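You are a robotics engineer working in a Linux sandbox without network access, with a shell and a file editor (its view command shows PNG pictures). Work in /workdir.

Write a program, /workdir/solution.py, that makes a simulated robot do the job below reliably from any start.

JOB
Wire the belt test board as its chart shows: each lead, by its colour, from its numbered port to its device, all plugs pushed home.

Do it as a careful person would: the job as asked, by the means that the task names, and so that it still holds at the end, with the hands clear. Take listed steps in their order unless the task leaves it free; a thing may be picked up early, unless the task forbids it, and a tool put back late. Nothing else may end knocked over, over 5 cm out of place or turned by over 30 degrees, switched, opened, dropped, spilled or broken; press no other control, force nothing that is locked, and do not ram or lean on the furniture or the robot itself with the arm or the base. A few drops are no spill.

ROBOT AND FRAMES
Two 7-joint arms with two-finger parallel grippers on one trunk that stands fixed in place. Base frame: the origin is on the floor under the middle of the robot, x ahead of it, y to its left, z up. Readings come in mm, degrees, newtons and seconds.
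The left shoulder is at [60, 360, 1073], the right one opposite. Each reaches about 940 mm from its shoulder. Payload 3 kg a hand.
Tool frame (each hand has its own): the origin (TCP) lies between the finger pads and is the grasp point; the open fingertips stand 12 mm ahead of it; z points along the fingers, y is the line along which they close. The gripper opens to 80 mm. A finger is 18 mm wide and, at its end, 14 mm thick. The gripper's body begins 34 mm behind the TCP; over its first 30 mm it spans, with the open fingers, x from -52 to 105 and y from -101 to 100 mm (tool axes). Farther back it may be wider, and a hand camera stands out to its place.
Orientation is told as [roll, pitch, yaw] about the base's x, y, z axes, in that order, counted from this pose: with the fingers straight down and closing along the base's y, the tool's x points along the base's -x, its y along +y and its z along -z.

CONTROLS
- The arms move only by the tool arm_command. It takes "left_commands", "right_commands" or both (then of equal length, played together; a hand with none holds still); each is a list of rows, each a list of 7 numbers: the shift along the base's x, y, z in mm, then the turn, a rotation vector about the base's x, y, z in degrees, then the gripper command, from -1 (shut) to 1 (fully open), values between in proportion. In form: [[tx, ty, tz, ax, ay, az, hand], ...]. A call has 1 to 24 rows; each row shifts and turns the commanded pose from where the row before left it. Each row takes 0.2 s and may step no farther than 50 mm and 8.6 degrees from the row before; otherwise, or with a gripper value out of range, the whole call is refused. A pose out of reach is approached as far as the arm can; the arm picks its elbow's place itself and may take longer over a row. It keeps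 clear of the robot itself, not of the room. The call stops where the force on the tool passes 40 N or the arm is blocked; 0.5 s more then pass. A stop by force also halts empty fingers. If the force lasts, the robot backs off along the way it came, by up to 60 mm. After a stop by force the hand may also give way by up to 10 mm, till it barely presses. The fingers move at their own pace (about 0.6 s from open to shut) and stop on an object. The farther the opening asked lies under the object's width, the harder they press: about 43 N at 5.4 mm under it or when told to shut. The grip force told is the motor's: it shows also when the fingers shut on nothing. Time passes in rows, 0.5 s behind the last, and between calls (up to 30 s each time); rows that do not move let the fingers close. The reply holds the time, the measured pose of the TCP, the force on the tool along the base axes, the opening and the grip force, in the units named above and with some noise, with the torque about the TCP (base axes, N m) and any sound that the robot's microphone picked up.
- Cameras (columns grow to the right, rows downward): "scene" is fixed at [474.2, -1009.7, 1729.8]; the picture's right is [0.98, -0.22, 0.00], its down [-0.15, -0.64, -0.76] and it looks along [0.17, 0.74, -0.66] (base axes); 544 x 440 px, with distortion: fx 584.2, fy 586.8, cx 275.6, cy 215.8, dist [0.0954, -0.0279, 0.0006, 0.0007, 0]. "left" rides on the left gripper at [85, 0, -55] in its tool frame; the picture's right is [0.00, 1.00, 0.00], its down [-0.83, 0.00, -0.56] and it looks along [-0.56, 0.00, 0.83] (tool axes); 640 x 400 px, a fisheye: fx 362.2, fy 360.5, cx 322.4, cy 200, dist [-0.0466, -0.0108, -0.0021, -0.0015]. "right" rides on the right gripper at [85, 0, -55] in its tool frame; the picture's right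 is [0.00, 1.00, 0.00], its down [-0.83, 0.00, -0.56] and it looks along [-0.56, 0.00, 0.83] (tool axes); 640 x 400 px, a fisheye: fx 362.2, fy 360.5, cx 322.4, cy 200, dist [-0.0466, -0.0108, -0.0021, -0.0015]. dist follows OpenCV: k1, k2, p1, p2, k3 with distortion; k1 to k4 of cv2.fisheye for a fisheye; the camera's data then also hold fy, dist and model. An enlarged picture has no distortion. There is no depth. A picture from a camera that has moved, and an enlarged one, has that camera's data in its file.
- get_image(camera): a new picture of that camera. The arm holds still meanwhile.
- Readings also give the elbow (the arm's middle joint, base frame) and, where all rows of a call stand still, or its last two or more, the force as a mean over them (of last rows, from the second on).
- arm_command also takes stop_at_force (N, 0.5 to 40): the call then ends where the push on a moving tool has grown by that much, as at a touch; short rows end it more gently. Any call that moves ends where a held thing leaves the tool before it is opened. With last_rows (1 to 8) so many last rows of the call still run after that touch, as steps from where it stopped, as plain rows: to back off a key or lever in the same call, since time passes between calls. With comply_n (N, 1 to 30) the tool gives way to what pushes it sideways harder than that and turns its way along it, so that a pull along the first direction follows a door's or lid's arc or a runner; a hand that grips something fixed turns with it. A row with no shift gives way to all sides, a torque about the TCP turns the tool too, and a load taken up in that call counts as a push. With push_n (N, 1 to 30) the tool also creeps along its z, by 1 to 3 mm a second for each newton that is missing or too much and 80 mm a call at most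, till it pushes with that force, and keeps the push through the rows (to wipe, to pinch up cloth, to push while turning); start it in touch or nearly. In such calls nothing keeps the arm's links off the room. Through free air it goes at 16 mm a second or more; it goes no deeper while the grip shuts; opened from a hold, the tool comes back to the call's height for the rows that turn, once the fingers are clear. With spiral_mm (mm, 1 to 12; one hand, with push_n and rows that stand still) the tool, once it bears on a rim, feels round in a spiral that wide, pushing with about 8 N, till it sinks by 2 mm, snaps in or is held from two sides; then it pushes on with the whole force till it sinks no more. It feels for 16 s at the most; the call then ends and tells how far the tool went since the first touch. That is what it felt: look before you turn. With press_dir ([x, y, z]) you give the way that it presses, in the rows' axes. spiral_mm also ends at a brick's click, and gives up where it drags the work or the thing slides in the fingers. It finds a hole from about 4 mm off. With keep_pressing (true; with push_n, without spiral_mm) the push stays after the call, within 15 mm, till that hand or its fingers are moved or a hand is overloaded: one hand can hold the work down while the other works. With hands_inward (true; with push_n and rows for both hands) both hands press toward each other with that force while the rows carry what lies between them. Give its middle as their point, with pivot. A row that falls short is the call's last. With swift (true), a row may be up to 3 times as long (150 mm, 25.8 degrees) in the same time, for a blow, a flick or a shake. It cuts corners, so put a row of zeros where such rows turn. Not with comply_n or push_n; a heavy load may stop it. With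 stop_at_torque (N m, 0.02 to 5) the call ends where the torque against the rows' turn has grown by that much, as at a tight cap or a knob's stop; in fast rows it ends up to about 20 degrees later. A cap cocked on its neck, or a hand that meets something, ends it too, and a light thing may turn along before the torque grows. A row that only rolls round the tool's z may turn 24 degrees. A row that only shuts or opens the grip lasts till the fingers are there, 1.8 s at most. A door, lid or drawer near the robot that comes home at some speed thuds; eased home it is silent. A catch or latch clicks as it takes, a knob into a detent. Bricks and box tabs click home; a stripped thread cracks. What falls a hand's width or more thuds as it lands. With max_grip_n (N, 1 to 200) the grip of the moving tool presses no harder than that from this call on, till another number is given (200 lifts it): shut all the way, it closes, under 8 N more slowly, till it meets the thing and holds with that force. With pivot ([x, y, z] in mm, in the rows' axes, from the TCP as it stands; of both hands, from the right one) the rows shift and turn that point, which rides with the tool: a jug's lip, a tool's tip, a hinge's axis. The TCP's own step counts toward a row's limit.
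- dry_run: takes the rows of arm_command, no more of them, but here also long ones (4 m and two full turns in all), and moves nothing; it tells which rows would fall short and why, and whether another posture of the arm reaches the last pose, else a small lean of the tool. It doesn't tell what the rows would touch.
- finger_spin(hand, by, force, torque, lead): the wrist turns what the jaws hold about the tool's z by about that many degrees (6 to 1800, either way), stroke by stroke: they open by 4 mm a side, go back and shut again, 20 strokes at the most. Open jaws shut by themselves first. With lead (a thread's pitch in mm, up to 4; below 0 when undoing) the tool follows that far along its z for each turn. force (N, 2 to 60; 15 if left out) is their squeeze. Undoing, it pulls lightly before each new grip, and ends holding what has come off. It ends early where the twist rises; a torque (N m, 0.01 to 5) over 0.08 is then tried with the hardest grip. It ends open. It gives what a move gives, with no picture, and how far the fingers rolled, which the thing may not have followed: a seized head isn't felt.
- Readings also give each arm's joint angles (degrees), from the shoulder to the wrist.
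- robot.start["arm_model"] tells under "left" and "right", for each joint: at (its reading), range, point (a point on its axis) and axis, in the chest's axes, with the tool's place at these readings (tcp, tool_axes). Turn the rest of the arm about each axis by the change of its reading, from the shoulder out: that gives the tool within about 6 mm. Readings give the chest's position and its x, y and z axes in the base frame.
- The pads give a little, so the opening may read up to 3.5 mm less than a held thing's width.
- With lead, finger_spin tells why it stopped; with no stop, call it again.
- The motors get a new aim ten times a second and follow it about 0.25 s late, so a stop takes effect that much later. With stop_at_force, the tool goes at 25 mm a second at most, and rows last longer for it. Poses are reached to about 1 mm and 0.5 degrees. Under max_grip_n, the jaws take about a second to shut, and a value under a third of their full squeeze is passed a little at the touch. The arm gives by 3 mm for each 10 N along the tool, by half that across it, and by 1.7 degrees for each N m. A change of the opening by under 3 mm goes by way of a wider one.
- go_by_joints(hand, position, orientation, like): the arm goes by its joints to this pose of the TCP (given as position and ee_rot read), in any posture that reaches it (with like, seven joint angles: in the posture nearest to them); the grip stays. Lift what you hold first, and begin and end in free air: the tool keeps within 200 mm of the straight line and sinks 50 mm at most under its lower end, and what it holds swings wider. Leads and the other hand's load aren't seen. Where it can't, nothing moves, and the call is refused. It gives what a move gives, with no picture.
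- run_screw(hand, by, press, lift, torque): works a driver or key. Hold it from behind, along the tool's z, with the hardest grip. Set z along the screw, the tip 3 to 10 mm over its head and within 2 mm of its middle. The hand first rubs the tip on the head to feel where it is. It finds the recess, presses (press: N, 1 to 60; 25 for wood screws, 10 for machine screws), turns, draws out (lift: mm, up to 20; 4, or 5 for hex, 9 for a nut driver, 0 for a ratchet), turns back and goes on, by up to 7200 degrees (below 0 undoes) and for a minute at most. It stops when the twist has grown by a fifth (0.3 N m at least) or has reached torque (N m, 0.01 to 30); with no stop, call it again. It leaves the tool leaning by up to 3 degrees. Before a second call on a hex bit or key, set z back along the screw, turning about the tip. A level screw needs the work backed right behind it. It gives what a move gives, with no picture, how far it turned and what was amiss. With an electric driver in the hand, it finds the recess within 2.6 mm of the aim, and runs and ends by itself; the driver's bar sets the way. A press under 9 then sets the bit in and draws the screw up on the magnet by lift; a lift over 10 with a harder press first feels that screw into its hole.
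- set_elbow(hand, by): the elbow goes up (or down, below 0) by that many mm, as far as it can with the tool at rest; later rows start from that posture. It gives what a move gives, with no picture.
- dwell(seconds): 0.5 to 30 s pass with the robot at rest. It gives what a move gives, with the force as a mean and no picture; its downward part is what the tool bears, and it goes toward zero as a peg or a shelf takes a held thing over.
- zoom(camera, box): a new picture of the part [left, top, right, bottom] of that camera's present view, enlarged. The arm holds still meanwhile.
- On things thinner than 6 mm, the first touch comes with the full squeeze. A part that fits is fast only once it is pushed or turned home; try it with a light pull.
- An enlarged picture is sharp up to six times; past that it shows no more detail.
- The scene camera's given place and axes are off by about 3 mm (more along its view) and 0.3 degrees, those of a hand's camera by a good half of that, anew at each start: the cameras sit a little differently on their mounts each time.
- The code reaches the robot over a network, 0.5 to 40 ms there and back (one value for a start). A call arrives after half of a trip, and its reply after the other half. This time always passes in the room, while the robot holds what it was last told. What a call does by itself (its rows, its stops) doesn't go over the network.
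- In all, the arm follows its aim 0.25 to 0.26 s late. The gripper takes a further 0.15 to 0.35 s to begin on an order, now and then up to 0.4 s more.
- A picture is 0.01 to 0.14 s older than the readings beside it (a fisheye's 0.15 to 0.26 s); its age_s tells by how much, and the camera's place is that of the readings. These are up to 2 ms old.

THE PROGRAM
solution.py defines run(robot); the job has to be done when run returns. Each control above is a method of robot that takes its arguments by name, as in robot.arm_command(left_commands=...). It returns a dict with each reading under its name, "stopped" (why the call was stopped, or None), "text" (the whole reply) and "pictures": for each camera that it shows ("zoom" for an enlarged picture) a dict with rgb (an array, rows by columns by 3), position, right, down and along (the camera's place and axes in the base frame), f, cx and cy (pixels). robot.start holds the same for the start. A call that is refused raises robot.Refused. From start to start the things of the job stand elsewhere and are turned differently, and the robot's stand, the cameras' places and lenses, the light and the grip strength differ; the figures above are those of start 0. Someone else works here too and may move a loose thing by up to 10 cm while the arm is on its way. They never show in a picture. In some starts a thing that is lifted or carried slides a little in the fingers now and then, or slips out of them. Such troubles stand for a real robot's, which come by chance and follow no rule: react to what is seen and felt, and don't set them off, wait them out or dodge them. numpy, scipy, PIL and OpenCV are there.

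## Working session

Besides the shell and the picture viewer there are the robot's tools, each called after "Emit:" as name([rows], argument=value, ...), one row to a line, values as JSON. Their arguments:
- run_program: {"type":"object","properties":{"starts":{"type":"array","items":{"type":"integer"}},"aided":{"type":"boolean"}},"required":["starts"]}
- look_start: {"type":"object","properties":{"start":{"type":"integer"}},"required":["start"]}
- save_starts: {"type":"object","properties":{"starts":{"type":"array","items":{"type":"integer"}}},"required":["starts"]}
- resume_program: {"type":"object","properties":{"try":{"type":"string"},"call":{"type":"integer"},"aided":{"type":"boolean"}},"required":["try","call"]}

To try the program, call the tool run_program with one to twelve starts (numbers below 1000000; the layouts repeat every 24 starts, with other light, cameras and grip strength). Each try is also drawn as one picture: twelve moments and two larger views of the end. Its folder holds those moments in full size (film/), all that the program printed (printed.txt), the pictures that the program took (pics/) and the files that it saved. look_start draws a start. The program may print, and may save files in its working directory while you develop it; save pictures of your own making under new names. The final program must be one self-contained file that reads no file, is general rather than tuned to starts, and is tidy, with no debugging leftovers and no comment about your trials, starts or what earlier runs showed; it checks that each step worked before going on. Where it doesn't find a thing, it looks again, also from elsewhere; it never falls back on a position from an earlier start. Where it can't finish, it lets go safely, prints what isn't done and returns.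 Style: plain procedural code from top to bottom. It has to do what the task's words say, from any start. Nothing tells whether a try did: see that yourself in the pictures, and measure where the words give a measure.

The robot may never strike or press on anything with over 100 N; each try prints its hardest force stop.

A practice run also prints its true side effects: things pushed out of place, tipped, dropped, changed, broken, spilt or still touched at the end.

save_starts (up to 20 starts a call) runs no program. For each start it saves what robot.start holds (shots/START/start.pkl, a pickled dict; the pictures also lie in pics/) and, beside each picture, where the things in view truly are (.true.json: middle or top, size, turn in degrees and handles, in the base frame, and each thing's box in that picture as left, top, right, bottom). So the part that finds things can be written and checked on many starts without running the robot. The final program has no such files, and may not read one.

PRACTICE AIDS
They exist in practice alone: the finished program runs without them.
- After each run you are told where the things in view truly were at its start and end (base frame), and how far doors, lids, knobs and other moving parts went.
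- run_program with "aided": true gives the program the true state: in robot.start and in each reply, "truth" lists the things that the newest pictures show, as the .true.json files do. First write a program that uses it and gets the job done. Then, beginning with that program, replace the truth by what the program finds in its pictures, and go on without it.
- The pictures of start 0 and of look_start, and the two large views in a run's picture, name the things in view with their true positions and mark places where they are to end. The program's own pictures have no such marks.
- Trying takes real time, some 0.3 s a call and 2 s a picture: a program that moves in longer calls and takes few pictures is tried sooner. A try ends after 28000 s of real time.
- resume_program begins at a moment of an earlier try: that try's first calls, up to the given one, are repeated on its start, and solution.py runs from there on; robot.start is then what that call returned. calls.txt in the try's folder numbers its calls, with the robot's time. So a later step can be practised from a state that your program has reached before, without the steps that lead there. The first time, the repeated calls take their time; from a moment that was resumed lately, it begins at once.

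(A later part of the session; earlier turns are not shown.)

```bash
cd /workdir && cat src/a_base.py src/b_board.py
```

```text
"""Wires the belt test board as its chart shows.

The program finds the board, calibrates the hand cameras on its sockets and reads the chart.
From then on it works in the board frame: origin on the bench under the middle port, x into the
board, y to the left, z up. Lengths are in mm, angles in degrees.
"""
from itertools import product
from types import SimpleNamespace as Record

import cv2
import numpy as np
from scipy import ndimage, optimize
from scipy.spatial.transform import Rotation

HANDS = ("left", "right")
SIDE = {"left": 1, "right": -1}
OTHER = {"left": "right", "right": "left"}
SHOULDER = np.array([60.0, 360.0, 1073.0])
ARM_LENGTH = 706.0
WRIST_RANGE = (-195.0, 112.0)
POSTURE = (0.0, 7.0, 5.0, 121.0, 0.0, 54.0)
SETTLE = 5

# The leads' colours, as hue and saturation.
SHADES = {"orange": (21, 0.76), "yellow": (51, 0.77), "green": (135, 0.58), "blue": (221, 0.69),
          "purple": (266, 0.50)}
COLOURS = tuple(SHADES)

# The board.
PORTS = 5
PORT_PITCH = 42.0
SOCKET_Z = 52.0
HOLE_RADIUS = 4.4
LABEL_Z = (12.5, 32.5)
FACE_STEP = 0.5
BOX_HEIGHT = 90.0
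PLATE_RIM = 75.0
BENCH_DEPTH = 254
BENCH_SIDE = 600
HAND_ROOM = {1: 585.0, -1: 840.0}

# A plug, by distance from its middle toward its tip.
PLUG_RADIUS = 7.5
PLUG_TIP = 25.5
PIN_LENGTH = 11.0
PLUG_OUTLINE = ((3.7, 7.5), (-21.5, 7.5), (-25.5, 4.9), (-25.6, 4.1), (-35.5, 3.0))
CABLE_RADIUS = 2.2
HALF_LEAD = 235.0
SEATED_X = PIN_LENGTH - PLUG_TIP

# Handling.
GRIP_BACK = 8.0
LEAN = 10.0
GRASP_Z = 14.0
LOOK_Z = 115.0
CARRY_Z = 88.0
DRAG_Z = 32.0
TOW_X = -95.0
TOW_Z = 495.0
TOW_LEAN = 40.0
REST_X = -155.0
PUSH_FORCE = 20.0
SNAG_FORCE = 4.0
HOME_WITHIN = 1.2
PULL_LANES = {-55.0: 100.0, -145.0: 30.0}
SURVEY_SHIFTS = (0.0, 70.0, -70.0, 130.0, -130.0)
RELAY_COST = 5.0
FAIR_GRASP = 6.0
WORST_GRASP = 9.0
NO_WAY = 1000.0
MOST_TURNS = 70


from dbg import DEBUG


class GiveUp(Exception):
    """The job can't go on."""


# ---------------------------------------------------------------- geometry

def unit(v):
    return v / np.linalg.norm(v, axis=-1, keepdims=True)


def wrap(angle):
    return (angle + 180.0) % 360.0 - 180.0


def heading(yaw):
    """The level unit vector at that angle."""
    a = np.radians(yaw)
    return np.stack([np.cos(a), np.sin(a), np.zeros_like(a)], -1)


def direction(vectors):
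    """The angle in which vectors point, seen from above."""
    return np.degrees(np.arctan2(vectors[..., 1], vectors[..., 0]))


def at_height(place, z):
    return np.array([place[0], place[1], z], float)


def turn_z(yaw):
    return Rotation.from_euler("z", yaw, degrees=True).as_matrix()


def tool_axes(yaw, lean, roll=0.0):
    """The tool's axes as columns. The hand faces along yaw, leans back by lean and to its right by roll."""
    turn = Rotation.from_euler("yxz", [-lean, roll, yaw], degrees=True)
    return turn.as_matrix() @ np.diag([-1.0, 1.0, -1.0])


def project(pic, points):
    """Pixels of points in a hand camera's picture."""
    q = (np.asarray(points, float) - pic.position) @ pic.axes.T
    if pic.dist is None:
        scale = 1.0 / np.maximum(q[..., 2], 1e-3)
    else:
        r = np.hypot(q[..., 0], q[..., 1]) + 1e-9
        t = np.arctan2(r, q[..., 2])
        scale = t * np.polyval([*pic.dist[::-1], 1.0], np.minimum(t, 1.1) ** 2) / r
    return q[..., :2] * scale[..., None] * pic.focal + pic.centre


def rays(pic, pixels):
    """Unit lines of sight through pixels."""
    xy = (np.asarray(pixels, float) - pic.centre) / pic.focal
    r = np.linalg.norm(xy, axis=-1, keepdims=True) + 1e-9
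    t = np.arctan(r)
    if pic.dist is not None:
        for _ in range(20):
            t = r / np.polyval([*pic.dist[::-1], 1.0], np.minimum(t, 1.1) ** 2)
    return np.concatenate([xy / r * np.sin(t), np.cos(t)], -1) @ pic.axes


def sample(image, pixels):
    """The image's values at a 2D array of pixels; zero outside it."""
    uv = np.clip(pixels, -9999, 9999).astype(np.float32)
    return cv2.remap(image, uv[..., 0], uv[..., 1], cv2.INTER_LINEAR)


def face_points(ys, zs):
    """A grid of points on the board's front plane, a row for each z."""
    y, z = np.meshgrid(ys, zs)
    return np.stack([np.zeros_like(y), y, z], -1)


def likeness(a, b):
    """The correlation of two arrays."""
    a, b = a - a.mean(), b - b.mean()
    return float((a * b).sum() / (np.linalg.norm(a) * np.linalg.norm(b) + 1e-9))


# ---------------------------------------------------------------- arms and cameras

def new_job(robot):
    """All that the program knows. Until the board is found, its frame is the base frame."""
    return Record(robot=robot, reading=robot.start, origin=np.zeros(3), board_yaw=0.0, wiring=None,
                  grip={hand: 1.0 for hand in HANDS}, mount={hand: np.zeros(6) for hand in HANDS}, white={},
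                  plugged={colour: [] for colour in COLOURS}, lanes={colour: [] for colour in COLOURS},
                  shifts={colour: 0 for colour in COLOURS}, bends={colour: 1 for colour in COLOURS},
                  misses=[], laid=[])


def to_board(job, point):
    return (np.asarray(point, float) - job.origin) @ turn_z(job.board_yaw)


def bearing(job, hand, place):
    """The direction of a place from the hand's shoulder, and its level distance."""
    away = (place - to_board(job, SHOULDER * [1, SIDE[hand], 1]))[..., :2]
    return direction(away), np.linalg.norm(away, axis=-1)


def pose(job, hand):
    """The hand's place and its (yaw, lean, roll); the yaw is counted on past half a turn with the wrist."""
    place = to_board(job, job.reading[hand + "_position"])
    turn = Rotation.from_euler("xyz", job.reading[hand + "_ee_rot"], degrees=True)
    pitch, roll, yaw = turn.as_euler("yxz", degrees=True)
    wound = SIDE[hand] * job.reading[hand + "_joint angles"][6] + bearing(job, hand, place)[0]
    return place, np.array([wound + wrap(yaw - job.board_yaw - wound), -pitch, roll])


def force(job, hand):
    return np.array(job.reading[hand + "_force"]) @ turn_z(job.board_yaw)


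def gap(job, hand):
    return job.reading[hand + "_finger_gap"]


def play(job, hand, steps, **options):
    """Plays steps (shift and turn, board axes). Returns whether they ran to their end."""
    to_base = turn_z(job.board_yaw)
    rows = [[*map(float, to_base @ s[:3]), *map(float, to_base @ s[3:]), job.grip[hand]]
            for s in np.asarray(steps, float)]
    for first in range(0, len(rows), 24):
        aim = job.reading[hand + "_position"] + np.sum(rows[first:first + 24], 0)[:3]
        job.reading = job.robot.arm_command(**{hand + "_commands": rows[first:first + 24]}, **options)
        if job.reading["stopped"] or np.linalg.norm(job.reading[hand + "_position"] - aim) > 25:
            DEBUG("short", short=job.reading)
            return False
    return True


def steps_through(job, hand, waypoints, step):
    """Steps from the hand's pose through waypoints (place, yaw, lean and perhaps roll)."""
    place, angles = pose(job, hand)
    steps = []
    for target, *attitude in waypoints:
        shift, turn = target - place, np.array([*attitude, 0.0][:3]) - angles
        count = int(max(1, np.ceil(np.linalg.norm(shift) / step),
                        np.ceil(np.abs(turn).sum() / min(8.0, 3.0 + step / 7))))
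        for i in range(count):
            change = tool_axes(*(angles + turn * (i + 1) / count)) @ tool_axes(*(angles + turn * i / count)).T
            steps.append([*(shift / count), *Rotation.from_matrix(change).as_rotvec(degrees=True)])
        place, angles = place + shift, angles + turn
    return steps


def move(job, hand, waypoints, step=45.0, rest=0, **options):
    """Goes through waypoints, then stands still for rest rows. Returns whether it got there."""
    ran = play(job, hand, steps_through(job, hand, waypoints, step) + [np.zeros(6)] * rest, **options)
    return ran and np.linalg.norm(pose(job, hand)[0] - waypoints[-1][0]) < 12


def trim(job, hand, place, yaw, lean, roll=0.0, within=0.35):
    """Takes out what a move has left of its error."""
    for _ in range(4):
        now, angles = pose(job, hand)
        if np.linalg.norm(place - now) < within and np.abs(angles - [yaw, lean, roll]).max() < 0.35:
            break
        if not move(job, hand, [(place, yaw, lean, roll)], step=10.0):
            return False
    return True


def take_posture(job, hand, yaw):
    """Turns the hand to a yaw on the spot, by the joints, and leaves the arm in its ordinary posture.

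    Left to itself, the arm shares a turn among its joints and swings its elbow out."""
    now_yaw, lean, roll = pose(job, hand)[1]
    joints = job.reading[hand + "_joint angles"]
    turn = Rotation.from_euler("yxz", [-lean, roll, yaw + job.board_yaw], degrees=True)
    try:
        job.reading = job.robot.go_by_joints(hand=hand, position=list(job.reading[hand + "_position"]),
                                             orientation=turn.as_euler("xyz", degrees=True).tolist(),
                                             like=[*POSTURE, float(joints[6] + SIDE[hand] * (yaw - now_yaw))])
        DEBUG("unwind", hand, np.round(joints), np.round(job.reading[hand + "_joint angles"]), job.reading["stopped"])
    except job.robot.Refused as refusal:
        print("The arm keeps its posture:", refusal)


def placed(job, shot, mount):
    """A picture from the robot with its camera in the board frame, corrected by mount."""
    axes = np.array([shot["right"], shot["down"], shot["along"]], float) @ turn_z(job.board_yaw)
    return Record(rgb=shot["rgb"], grey=shot.get("grey"), position=to_board(job, shot["position"]) + mount[:3] @ axes,
                  axes=Rotation.from_rotvec(mount[3:], degrees=True).as_matrix() @ axes,
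                  focal=np.array([shot["f"], shot.get("fy", shot["f"])]),
                  centre=np.array([shot["cx"], shot["cy"]]),
                  dist=shot["dist"] if shot.get("model") == "fisheye" else None)


def shoot(job, hand, box=None):
    """A new picture as the robot gives it, enlarged if a box is named."""
    if box is None:
        shot = job.robot.get_image(camera=hand)["pictures"][hand]
    else:
        shot = job.robot.zoom(camera=hand, box=[int(b) for b in box])["pictures"]["zoom"]
    return dict(shot, hand=hand, grey=shot["rgb"].astype(np.float32).mean(-1))


def look(job, hand, box=None):
    return placed(job, shoot(job, hand, box), job.mount[hand])


# ---------------------------------------------------------------- finding the board

def dark_spots(grey):
    """Middles of small, round, solid dark spots."""
    smooth = cv2.GaussianBlur(grey, (0, 0), 0.8)
    around = cv2.morphologyEx(smooth, cv2.MORPH_CLOSE, np.ones((21, 21), np.uint8))
    count, labels, stats, middles = cv2.connectedComponentsWithStats((smooth < 0.62 * around).astype(np.uint8))
    width, height, area = stats[:, 2], stats[:, 3], stats[:, 4]
    good = (area >= 8) & (area < 420) & (area > 0.6 * width * height)
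    good &= np.maximum(width, height) < 2.5 * np.minimum(width, height)
    return middles[good]


def find_ports(pic):
    """The middle port's place and the board's yaw, from the row of holes over number labels."""
    spots = dark_spots(pic.grey)
    lines = rays(pic, spots)
    level = lines / np.maximum(-lines[:, 2:], 1e-3)
    offsets = (PORTS // 2 - np.arange(PORTS)) * PORT_PITCH
    grid = face_points(np.arange(-100.0, 101), np.arange(-42.0, 14))
    aside = np.abs(grid[..., 1, None] - offsets).min(-1)
    height = grid[..., 2] + SOCKET_Z
    pattern = 0.5 * ((aside < 10) & (height > LABEL_Z[0]) & (height < LABEL_Z[1]))
    pattern -= np.hypot(aside, grid[..., 2]) < HOLE_RADIUS
    best, best_score = None, 0.45
    for first in level:
        for last in level:
            span = first - last
            if span[1] <= 1.5 * abs(span[0]):
                continue
            drop = np.ptp(offsets) / np.linalg.norm(span)
            if not 40 < drop < 450:
                continue
            middle = pic.position + drop * (first + last) / 2
            holes = project(pic, middle + offsets[:, None] * unit(span))
            if np.linalg.norm(holes[:, None] - spots, axis=-1).min(1).max() > 2.0:
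                continue
            yaw = np.degrees(np.arctan2(-span[0], span[1]))
            score = likeness(pattern, sample(pic.grey, project(pic, middle + grid @ turn_z(yaw).T)))
            if score > best_score:
                best, best_score = (middle, yaw), score
    return best


def locate_board(job):
    """Looks for the junction box from one place after another and takes up the board frame."""
    for hand, place, lean in (("left", (600, 30, 950), 25), ("right", (600, -30, 950), 25),
                              ("left", (600, 160, 980), 25), ("right", (600, -160, 980), 25),
                              ("left", (520, 60, 1020), 20), ("right", (520, -60, 1020), 20)):
        move(job, hand, [(np.array(place, float), 0.0, lean)], rest=2)
        found = find_ports(look(job, hand))
        if found:
            job.origin, job.board_yaw = found[0] - [0, 0, SOCKET_Z], found[1]
            return hand
        park(job, hand)
    raise GiveUp("the junction box wasn't found")


def park(job, hand):
    """Takes the hand up and out of the other one's way."""
    rest = to_board(job, [480.0, 380.0 * SIDE[hand], 1000.0])
    place, (yaw, lean, _) = pose(job, hand)
    if np.linalg.norm(place - rest) > 30:
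        move(job, hand, [(at_height(place, max(place[2], rest[2] - 110)), yaw, lean), (rest, 0.0, 0.0)])
```

```bash
cd /workdir && cat src/c_calib.py src/d_survey.py
```

```text
# ---------------------------------------------------------------- sockets and calibration

def find_holes(pic, ys, zs):
    """Socket holes in a part of the board's front plane, as (y, z, pixels to the mm)."""
    pixels = project(pic, face_points(ys, zs))
    face = np.log(sample(pic.grey, pixels) + 6.0)
    r = np.hypot(*np.mgrid[-14:15, -14:15]) * FACE_STEP
    ring = np.exp(-((r - HOLE_RADIUS - 0.7) / 0.7) ** 2)
    disc = np.exp(-((r - HOLE_RADIUS + 1.3) / 0.9) ** 2)
    score = cv2.filter2D(face, -1, ring / ring.sum() - disc / disc.sum())
    sharpness = np.minimum(*(np.linalg.norm(np.gradient(pixels, axis=a), axis=-1) for a in (0, 1))) / FACE_STEP
    peaks = (score == ndimage.maximum_filter(score, 31)) & (score > 0.15) & (sharpness > 0.6)
    peaks &= ((pixels > 12) & (pixels < np.array(pic.grey.shape[::-1]) - 12)).all(-1)
    holes = []
    for i, j in np.argwhere(peaks[14:-14, 14:-14]) + 14:
        patch = face[i - 14:i + 15, j - 14:j + 15][r < HOLE_RADIUS + 1.2]
        if likeness(patch, patch[::-1]) > 0.8:
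            dy, dz = (FACE_STEP * (a - c) / (2 * (a - 2 * b + c))
                      for a, b, c in (score[i, j - 1:j + 2], score[i - 1:i + 2, j]))
            holes.append((ys[j] + dy, zs[i] + dz, sharpness[i, j]))
    return holes


def adjust(job, shots):
    """Fits the board frame, the sockets and the cameras' mounts to all holes seen in the shots."""
    seen = []
    for index, shot in enumerate(shots):
        pic = placed(job, shot, job.mount[shot["hand"]])
        for y, z, sharpness in find_holes(pic, np.arange(-480.0, 480, FACE_STEP),
                                          SOCKET_Z + np.arange(-14.0, 14, FACE_STEP)):
            seen.append((y, index, project(pic, [0.0, y, z]), sharpness))
    seen.sort(key=lambda sight: sight[0])
    if len(seen) < 4 * PORTS:
        raise GiveUp("the sockets weren't seen well enough")
    which = np.cumsum(np.diff([sight[0] for sight in seen], prepend=seen[0][0]) > 6)
    guess = ndimage.median([sight[0] for sight in seen], which, np.unique(which))
    ports = np.round(guess / PORT_PITCH) * PORT_PITCH
    is_port = (np.abs(guess) < PORTS / 2 * PORT_PITCH) & (np.abs(guess - ports) < 6)

    def misses(x):
        ys = np.where(is_port, ports, guess + x[16:])
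        points = face_points(ys, [SOCKET_Z])[0] @ turn_z(x[15]).T + x[12:15]
        pics = [placed(job, shot, x[:6] if shot["hand"] == "left" else x[6:12]) for shot in shots]
        pixels = [project(pics[index], points[k]) - pixel for (_, index, pixel, _), k in zip(seen, which)]
        return np.concatenate([np.ravel(pixels) / 0.35, x[:12] / np.tile(np.repeat([1.5, 0.2], 3), 2), x[12:] / 30])

    x = optimize.least_squares(misses, np.zeros(16 + len(guess)), loss="soft_l1", f_scale=2.0).x
    job.mount = {"left": x[:6], "right": x[6:12]}
    job.origin = job.origin + turn_z(job.board_yaw) @ x[12:15]
    job.board_yaw += x[15]
    job.sockets = []
    for k, y in enumerate(np.where(is_port, ports, guess + x[16:])):
        sights = sorted((sight for sight, own in zip(seen, which) if own == k), key=lambda sight: -sight[3])
        grid = face_points(y - np.arange(-44.0, 44), np.arange(LABEL_Z[1] + 2, LABEL_Z[0] - 2, -1))
        pics = [placed(job, shots[sight[1]], job.mount[shots[sight[1]]["hand"]]) for sight in sights[:2]]
        job.sockets.append(Record(y=y, is_port=is_port[k], labels=[sample(p.grey, project(p, grid)) for p in pics]))


def bench_colour(pic):
    """The colour in which the camera shows the bare bench."""
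    x, y = np.meshgrid(np.arange(-150.0, -30, 3), pic.position[1] + np.arange(-90.0, 90, 3))
    colour = np.median(sample(pic.rgb, project(pic, np.stack([x, y, 0 * x], -1))), axis=(0, 1))
    return (colour / colour.mean()).astype(np.float32)


def hue_masks(pic, white):
    """For each lead colour, how well the pixels show it, from 0 to 1."""
    hue, saturation, value = cv2.split(cv2.cvtColor(pic.rgb.astype(np.float32) / white, cv2.COLOR_RGB2HSV))
    lit = np.clip((value - 10) / 8, 0, 1)
    return {colour: lit * np.clip((17 - np.abs(wrap(hue - own))) / 4, 0, 1)
            * np.clip((saturation / full - 0.35) / 0.4, 0, 1) for colour, (own, full) in SHADES.items()}


# ---------------------------------------------------------------- the chart

def colour_bars(mask):
    """The left and right ends of the longest level bars in a mask."""
    _, labels, stats, _ = cv2.connectedComponentsWithStats((mask > 0.5).astype(np.uint8))
    bars = []
    for label in 1 + np.argsort(-stats[1:, 2])[:3]:
        rows, columns = np.nonzero(labels == label)
        if np.ptp(columns) > 50:
            line = np.polyfit(columns, rows, 1)
            if abs(line[0]) < 0.6 and np.ptp(rows - np.polyval(line, columns)) < np.ptp(columns) / 4:
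                bars.append(np.array([[x, np.polyval(line, x)] for x in (columns.min(), columns.max())]))
    return bars


def lettering(cell):
    """The part of a chart's cell that its lettering fills, without the frame."""
    ink = (cell < 0.72 * np.percentile(cell, 80)).astype(np.uint8)
    _, _, stats, middles = cv2.connectedComponentsWithStats(ink)
    left, top, width, height, area = stats.T
    letters = (height > 0.22 * len(cell)) & (height < 0.68 * len(cell)) & (area > 0.22 * width * height)
    letters &= (width > 3) & (np.abs(middles[:, 1] - len(cell) / 2) < 0.15 * len(cell))
    if not letters.any():
        return None
    return cell[top[letters].min() - 2:(top + height)[letters].max() + 2,
                max(left[letters].min() - 2, 0):(left + width)[letters].max() + 2]


def chart_rows(pic, white):
    """For each colour, the lettering to the left and to the right of its bar on the chart."""
    upright = Record(rgb=pic.rgb[::-1, ::-1])
    grey = np.ascontiguousarray(pic.grey[::-1, ::-1])
    masks = hue_masks(upright, white)
    layout = np.array([[x, 60.0 * row] for row in range(len(COLOURS)) for x in (0.0, 240.0)])
    for bars in product(*(colour_bars(masks[colour]) for colour in COLOURS)):
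        order = np.argsort([bar[:, 1].mean() for bar in bars])
        ends = np.concatenate([bars[k] for k in order])
        warp = cv2.findHomography(layout, ends)[0]
        if warp is None or np.abs(cv2.perspectiveTransform(layout[None], warp)[0] - ends).max() > 4:
            continue
        rows = {}
        for row, k in enumerate(order):
            cells = [np.stack(np.meshgrid(np.arange(*span), 60.0 * row + np.arange(-28, 28)), -1)
                     for span in ((-64.0, -8), (246.0, 398))]
            rows[COLOURS[k]] = [lettering(sample(grey, cv2.perspectiveTransform(cell, warp))) for cell in cells]
        return rows
    return None


def label_match(text, socket):
    """How well lettering from the chart fits the label under a socket."""
    best = 0.0
    if text is None:
        return best
    for height, stretch in product(range(11, 19), np.geomspace(0.8, 1.25, 9)):
        width = int(round(height * stretch * text.shape[1] / text.shape[0]))
        scaled = cv2.resize(text, (width, height), interpolation=cv2.INTER_AREA)
        for label in socket.labels:
            first = (label.shape[1] - width) // 2 - 3
            if first >= 0:
                fits = cv2.matchTemplate(label[:, first:first + width + 6], scaled, cv2.TM_CCOEFF_NORMED)
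                best = max(best, fits.max())
    return best


def match_chart(job, rows):
    """Each colour's port and device, or None where the labels don't clearly answer to the chart.

    One hidden entry in a column is the socket that the others leave over."""
    wiring = {colour: [] for colour in COLOURS}
    for column, is_port in enumerate((True, False)):
        sockets = [socket for socket in job.sockets if socket.is_port == is_port]
        if len(sockets) < len(COLOURS):
            return None
        scores = np.array([[label_match(rows[colour][column], socket) for socket in sockets] for colour in COLOURS])
        order = optimize.linear_sum_assignment(-scores)[1]
        clear = scores[range(len(COLOURS)), order] >= np.maximum(scores.max(1), 0.6)
        if clear.sum() < len(COLOURS) - (len(sockets) == len(COLOURS)):
            return None
        for colour, k in zip(COLOURS, order):
            wiring[colour].append(sockets[k].y)
        DEBUG("chart scores", scores.max(1).round(2), np.sort(scores, 1)[:, -2].round(2))
    return wiring


def study_board(job):
    """Calibrates on the sockets and reads the chart, from further places while anything is unclear."""
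    shots, charts = [], []
    for shift, rise in ((0, 0), (-50, 25), (60, 50)):
        for hand in HANDS:
            side = SIDE[hand]
            park(job, OTHER[hand])
            for x, y, z, yaw, lean in ((-95, 280, 160, 0, 28), (-100, 330, 115, -15, 15), (-85, 200, 115, -35, 10),
                                       (-85, 130, 115, 35, 10), (-80, 40, 115, 0, 20), (-140, 70, 190, 0, 20)):
                move(job, hand, [(np.array([x, side * (y + shift), z + rise], float), side * yaw, lean)], rest=SETTLE)
                shots.append(shoot(job, hand))
            job.white[hand] = bench_colour(placed(job, shots[-1], job.mount[hand]))
            move(job, hand, [(np.array([-95.0, side * (30 + 1.6 * shift), 370 + 1.5 * rise]), 0.0, 28.0)], rest=2)
            charts.append(chart_rows(look(job, hand, (120, 0, 520, 400)), job.white[hand]))
        adjust(job, shots)
        for rows in filter(None, charts):
            job.wiring = match_chart(job, rows)
            if job.wiring:
                return
    raise GiveUp("the chart couldn't be matched to the board's labels")


# ---------------------------------------------------------------- seeing the leads

# The bench before and beside the board is mapped on a grid of points 1 mm apart.
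MAP = np.mgrid[-BENCH_DEPTH:50, -BENCH_SIDE:BENCH_SIDE, 0:1][..., 0].transpose(1, 2, 0).astype(float)


def cell(points):
    """The map's row and column at points; beyond the map, those of its rim."""
    return tuple(np.clip(np.rint(points[..., k] - MAP[0, 0, k]), 0, MAP.shape[k] - 1).astype(int) for k in (0, 1))


def spread(places, yaws, ahead, aside):
    """For each place and yaw, the points that lie so far ahead of it and to its left."""
    yaws = np.asarray(yaws, float)[..., None]
    return (np.asarray(places)[..., None, :] + heading(yaws) * np.asarray(ahead)[..., None]
            + heading(yaws + 90) * np.asarray(aside)[..., None])


def patch(ahead, aside):
    """All pairs of the two ranges, as two flat arrays."""
    return [grid.ravel() for grid in np.meshgrid(ahead, aside)]


def plug_radius(along):
    return np.interp(along, *np.transpose(PLUG_OUTLINE[::-1]))


def seated_plugs(job):
    """The colour and socket of each plug that is in, from left to right."""
    return sorted(((colour, y) for colour in COLOURS for y in job.plugged[colour]), key=lambda plug: -plug[1])


def open_sockets(job, colour):
    return [y for y in job.wiring[colour] if y not in job.plugged[colour]]


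def past_sockets(job, y):
    """How far y lies beyond the outermost sockets."""
    ys = [socket.y for socket in job.sockets]
    return np.maximum(min(ys) - y, y - max(ys))


def paint(job, masks, hand, pic, part):
    """Brings a part of the leads' maps up to date from a picture.

    Near the board a finished lead hangs in the air; it is marked wherever it may be."""
    points = MAP[part]
    heights = np.clip(0.5 * (points[:, :1] + 150), 0, 45) * [0, 0, 1]
    pixels = [project(pic, points + [0, 0, 6.0] + share * heights) for share in (0, 0.33, 0.66, 1)]
    in_view = ((pixels[0] > 2) & (pixels[0] < np.array(pic.grey.shape[::-1]) - 3)).all(-1)
    on_board = (points[:, 0] >= -6) & (past_sockets(job, points[:, 1]) < PLATE_RIM)
    for colour, mask in hue_masks(pic, job.white[hand]).items():
        for y in job.plugged[colour]:
            ends = face_points([y - 10, y + 10], SOCKET_Z + np.array([-10.0, 10])).reshape(-1, 3)
            outline = project(pic, np.concatenate([ends, ends - [48, 0, 0]])).astype(np.int32)
            cv2.fillConvexPoly(mask, cv2.convexHull(outline), 0)
        shown = np.max([ndimage.map_coordinates(mask, at.T[::-1], order=1)
                        for at in (pixels[:1] if open_sockets(job, colour) else pixels)], 0)
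        masks[colour][part] = np.where(in_view, shown, masks[colour][part]) * ~on_board


def all_but(masks, colour):
    return np.max([masks[other] for other in COLOURS if other != colour], 0)


def find_plugs(masks, colour, count):
    """Up to count loose plugs of a colour, the clearest first."""
    own, others = cv2.GaussianBlur(masks[colour], (0, 0), 0.8), all_but(masks, colour)
    along, aside = patch(np.arange(-38.0, 12, 1.5), np.arange(-12.0, 12.1, 1.5))
    depth = np.minimum(plug_radius(along) + 0.5 - np.abs(aside), PLUG_OUTLINE[0][0] + 1.0 - along)
    weight = np.clip(depth / 2.5, -1, 1) * (depth > -6)
    along, aside, weight = along[weight != 0], aside[weight != 0], weight[weight != 0]

    def best_fit(place, yaws, shifts):
        places = spread(place, yaws, *shifts)
        at = cell(places[:, :, None, :2] + spread(np.zeros(3), yaws, along, aside)[:, None, :, :2])
        scores = (2 * own[at] - 1 + 1.4 * others[at] * (weight > 0)) @ weight / np.abs(weight).sum()
        k, j = np.unravel_index(scores.argmax(), scores.shape)
        return Record(colour=colour, place=places[k, j], yaw=yaws[k], score=scores[k, j])

    thickness = cv2.distanceTransform((own > 0.5).astype(np.uint8), cv2.DIST_L2, 5)
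    found = []
    while thickness.max() > 4.2 and len(found) < 10:
        row, column = np.unravel_index(thickness.argmax(), thickness.shape)
        cv2.circle(thickness, (int(column), int(row)), 14, 0, -1)
        rough = best_fit(MAP[row, column], np.arange(-180.0, 180, 8), patch(np.arange(-2.0, 21, 2), [-2.0, 0, 2]))
        found.append(best_fit(rough.place, rough.yaw + np.arange(-9.0, 10, 1.5),
                              patch(np.arange(-2.0, 3), np.arange(-2.1, 2.2, 0.7))))
    plugs = []
    for plug in sorted(found, key=lambda plug: -plug.score):
        body = plug.place - 9 * heading(plug.yaw)
        if plug.score > 0.5 and all(np.linalg.norm(body - (p.place - 9 * heading(p.yaw))) > 12 for p in plugs):
            plugs.append(plug)
    return plugs[:count]


def joined(mask):
    """A lead's map in black and white, with the places joined where it leaves the map and comes back."""
    own = (mask > 0.4).astype(np.uint8)
    for rim in (own[0], own[:, 0], own[:, -1]):
        rim[:] = np.maximum.accumulate(rim) & np.maximum.accumulate(rim[::-1])[::-1]
    return own


def times_covered(mask):
    """How many times other things lie across a lead."""
    areas = cv2.connectedComponentsWithStats(cv2.dilate(joined(mask), np.ones((2, 2), np.uint8)))[2][1:, 4]
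    return max(int((areas > 50).sum()) - 1, 0)


def cable_distance(masks, colour, start):
    """A map of the distance along a lead from start; it bridges places where something covers the lead."""
    own = joined(masks[colour])
    covered = (all_but(masks, colour) > 0.2) & (cv2.dilate(own, np.ones((31, 31), np.uint8)) > 0)
    way = cv2.dilate(own | covered, np.ones((5, 5), np.uint8))
    rows, columns = np.nonzero(own)
    reached, steps = np.zeros_like(own), np.zeros(own.shape, np.uint16)
    if len(rows):
        nearest = np.argmin(np.hypot(rows - cell(start)[0], columns - cell(start)[1]))
        reached[rows[nearest], columns[nearest]] = 1
    shapes = [cv2.getStructuringElement(shape, (3, 3)) for shape in (cv2.MORPH_CROSS, cv2.MORPH_RECT)]
    for step in range(int(2 * HALF_LEAD) + 40):
        steps += reached
        reached = cv2.dilate(reached, shapes[step % 2]) & way
    return np.where((steps > 0) & (masks[colour] > 0.4), steps.max() - steps.astype(float), np.inf)


def loose_plugs(job, masks, colour):
    """A lead's plugs that are still to be plugged in.

    Each comes with the distances along its cable, the hinge in the middle of the lead and the side to which
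    the lead bends there."""
    count = len(open_sockets(job, colour))
    plugs = find_plugs(masks, colour, count) if count else []
    for plug in plugs:
        plug.distance = cable_distance(masks, colour, plug.place)
        off_middle = np.abs(plug.distance - HALF_LEAD)
        plug.hinge = MAP[off_middle <= off_middle.min() + 8].mean(0)
        ends = [other.place for other in plugs if other is not plug] or [MAP[masks[colour] > 0.4].mean(0)]
        plug.side = 1 if np.cross(plug.hinge - plug.place, ends[0] - plug.hinge)[2] < 0 else -1
    return plugs


def plug_depth(pic, pixels, middle, axis):
    """How deep each pixel's line of sight cuts into a plug's coloured part; below zero it passes by."""
    along = np.unique([*np.arange(-35.5, 3.7, 2.0), *np.transpose(PLUG_OUTLINE)[0]])
    lines, offset = rays(pic, pixels), pic.position - middle
    reach = (along - offset @ axis) / (lines @ axis)[:, None]
    off_axis = offset + reach[..., None] * lines[:, None] - along[:, None] * axis
    return (plug_radius(along) - np.linalg.norm(off_axis, axis=-1)).max(1)


def fit_plug(job, hand, colour, pic, expected, yaw, doubt):
    """The middle and axis of a plug in a close picture, or None.

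    doubt tells how far it may be off the expected pose: in x, y, z, pitch and yaw."""
    mask = cv2.GaussianBlur(hue_masks(pic, job.white[hand])[colour], (0, 0), 2.0)
    pixels = np.stack(patch(np.arange(120, mask.shape[1] - 120, 6), np.arange(3, mask.shape[0], 6)), -1)
    shown = mask[pixels[:, 1], pixels[:, 0]]

    def plug(x):
        return expected + x[:3], tool_axes(yaw + x[4], x[3]) @ [-1.0, 0, 0]

    def before_cable(x):
        middle, axis = plug(x)
        tail, front = project(pic, [middle + (PLUG_OUTLINE[-1][0] + 3) * axis, middle])
        return (pixels - tail) @ (front - tail) > 0

    def misses(x, softness, near):
        fill = 0.5 + 0.5 * np.tanh(plug_depth(pic, pixels[near], *plug(x)) / softness)
        return np.concatenate([fill - shown[near], x / doubt])

    x = np.zeros(5)
    for softness, band in ((1.5, 9.0), (0.7, 3.0), (0.35, 1.5)):
        near = (np.abs(plug_depth(pic, pixels, *plug(x))) < band) & before_cable(x)
        x = optimize.least_squares(misses, x, args=(softness, near), loss="soft_l1", f_scale=0.3,
                                   xtol=1e-3, ftol=1e-4).x
    depth = plug_depth(pic, pixels, *plug(x))
    inside, outside = shown[depth > 0.7], shown[(depth < -0.7) & (depth > -2.5) & before_cable(x)]
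    contrast = inside.mean() - outside.mean() if len(inside) and len(outside) else 0.0
    DEBUG("fit", x.round(2), round(contrast, 2), held=(pic, pixels, depth))
    return plug(x) if contrast > 0.6 else None


def held_plug(job, hand, colour):
    """The middle and axis of the plug that the hand holds toward the board, or None."""
    place, (yaw, _, roll) = pose(job, hand)
    expected = place + tool_axes(yaw, 0.0, roll) @ [4 - GRIP_BACK, 0, GRASP_Z - PLUG_RADIUS]
    return fit_plug(job, hand, colour, look(job, hand, (215, 190, 425, 400)), expected, yaw, [12, 2, 6, 2, 3])


def short_of_home(job, colour, socket):
    """How far a plug stands out of its socket, seen from close by; None if it isn't in it."""
    hand = server(job, socket)
    park(job, OTHER[hand])
    home = np.array([SEATED_X, socket, SOCKET_Z])
    grip_width(job, hand, 80)
    travel(job, hand, np.array([-45.0, socket, LOOK_Z + 10]), 0.0, rest=SETTLE)
    plug = fit_plug(job, hand, colour, look(job, hand, (240, 110, 400, 270)), home, 0.0, [6, 0.2, 0.02, 3, 3])
    DEBUG("inspect", colour, round(socket), plug and round(home[0] - plug[0][0], 2), truth=(job, colour, socket))
    return home[0] - plug[0][0] if plug and home[0] - plug[0][0] < PIN_LENGTH - 2 else None


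def survey(job, first, shift):
    """Maps the leads from above and strikes off plugs that have come out of their sockets.

    The first hand looks at the middle and at its side, the other at its own."""
    park(job, OTHER[first])
    views = []
    for hand, aside in ((first, 0.0), (first, 290.0), (OTHER[first], 290.0)):
        aside = SIDE[hand] * aside + shift
        travel(job, hand, np.array([-180.0, aside, 250]), 0.0, -3.0, rest=2)
        views.append((hand, aside, look(job, hand)))
        if abs(job.reading[hand + "_joint angles"][2]) > 45:
            take_posture(job, hand, 0.0)
    for colour, socket in seated_plugs(job):
        hand, _, pic = min(views, key=lambda view: abs(view[1] - socket))
        body = project(pic, spread([SEATED_X, socket, SOCKET_Z], 0.0, *patch(range(-18, -3, 2), range(-3, 4, 2))))
        shown = hue_masks(Record(rgb=sample(pic.rgb, body[None])), job.white[hand])[colour].mean()
        DEBUG("seated", colour, round(socket), round(shown, 2), truth=(job, colour, socket))
        if shown < 0.5 and short_of_home(job, colour, socket) is None:
            job.plugged[colour].remove(socket)
    masks = {colour: np.zeros(MAP.shape[:2], np.float32) for colour in COLOURS}
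    nearest = np.argmin([np.abs(MAP[..., 1] - aside) for _, aside, _ in views], 0)
    for k, (hand, _, pic) in enumerate(views):
        paint(job, masks, hand, pic, nearest == k)
    return masks
```

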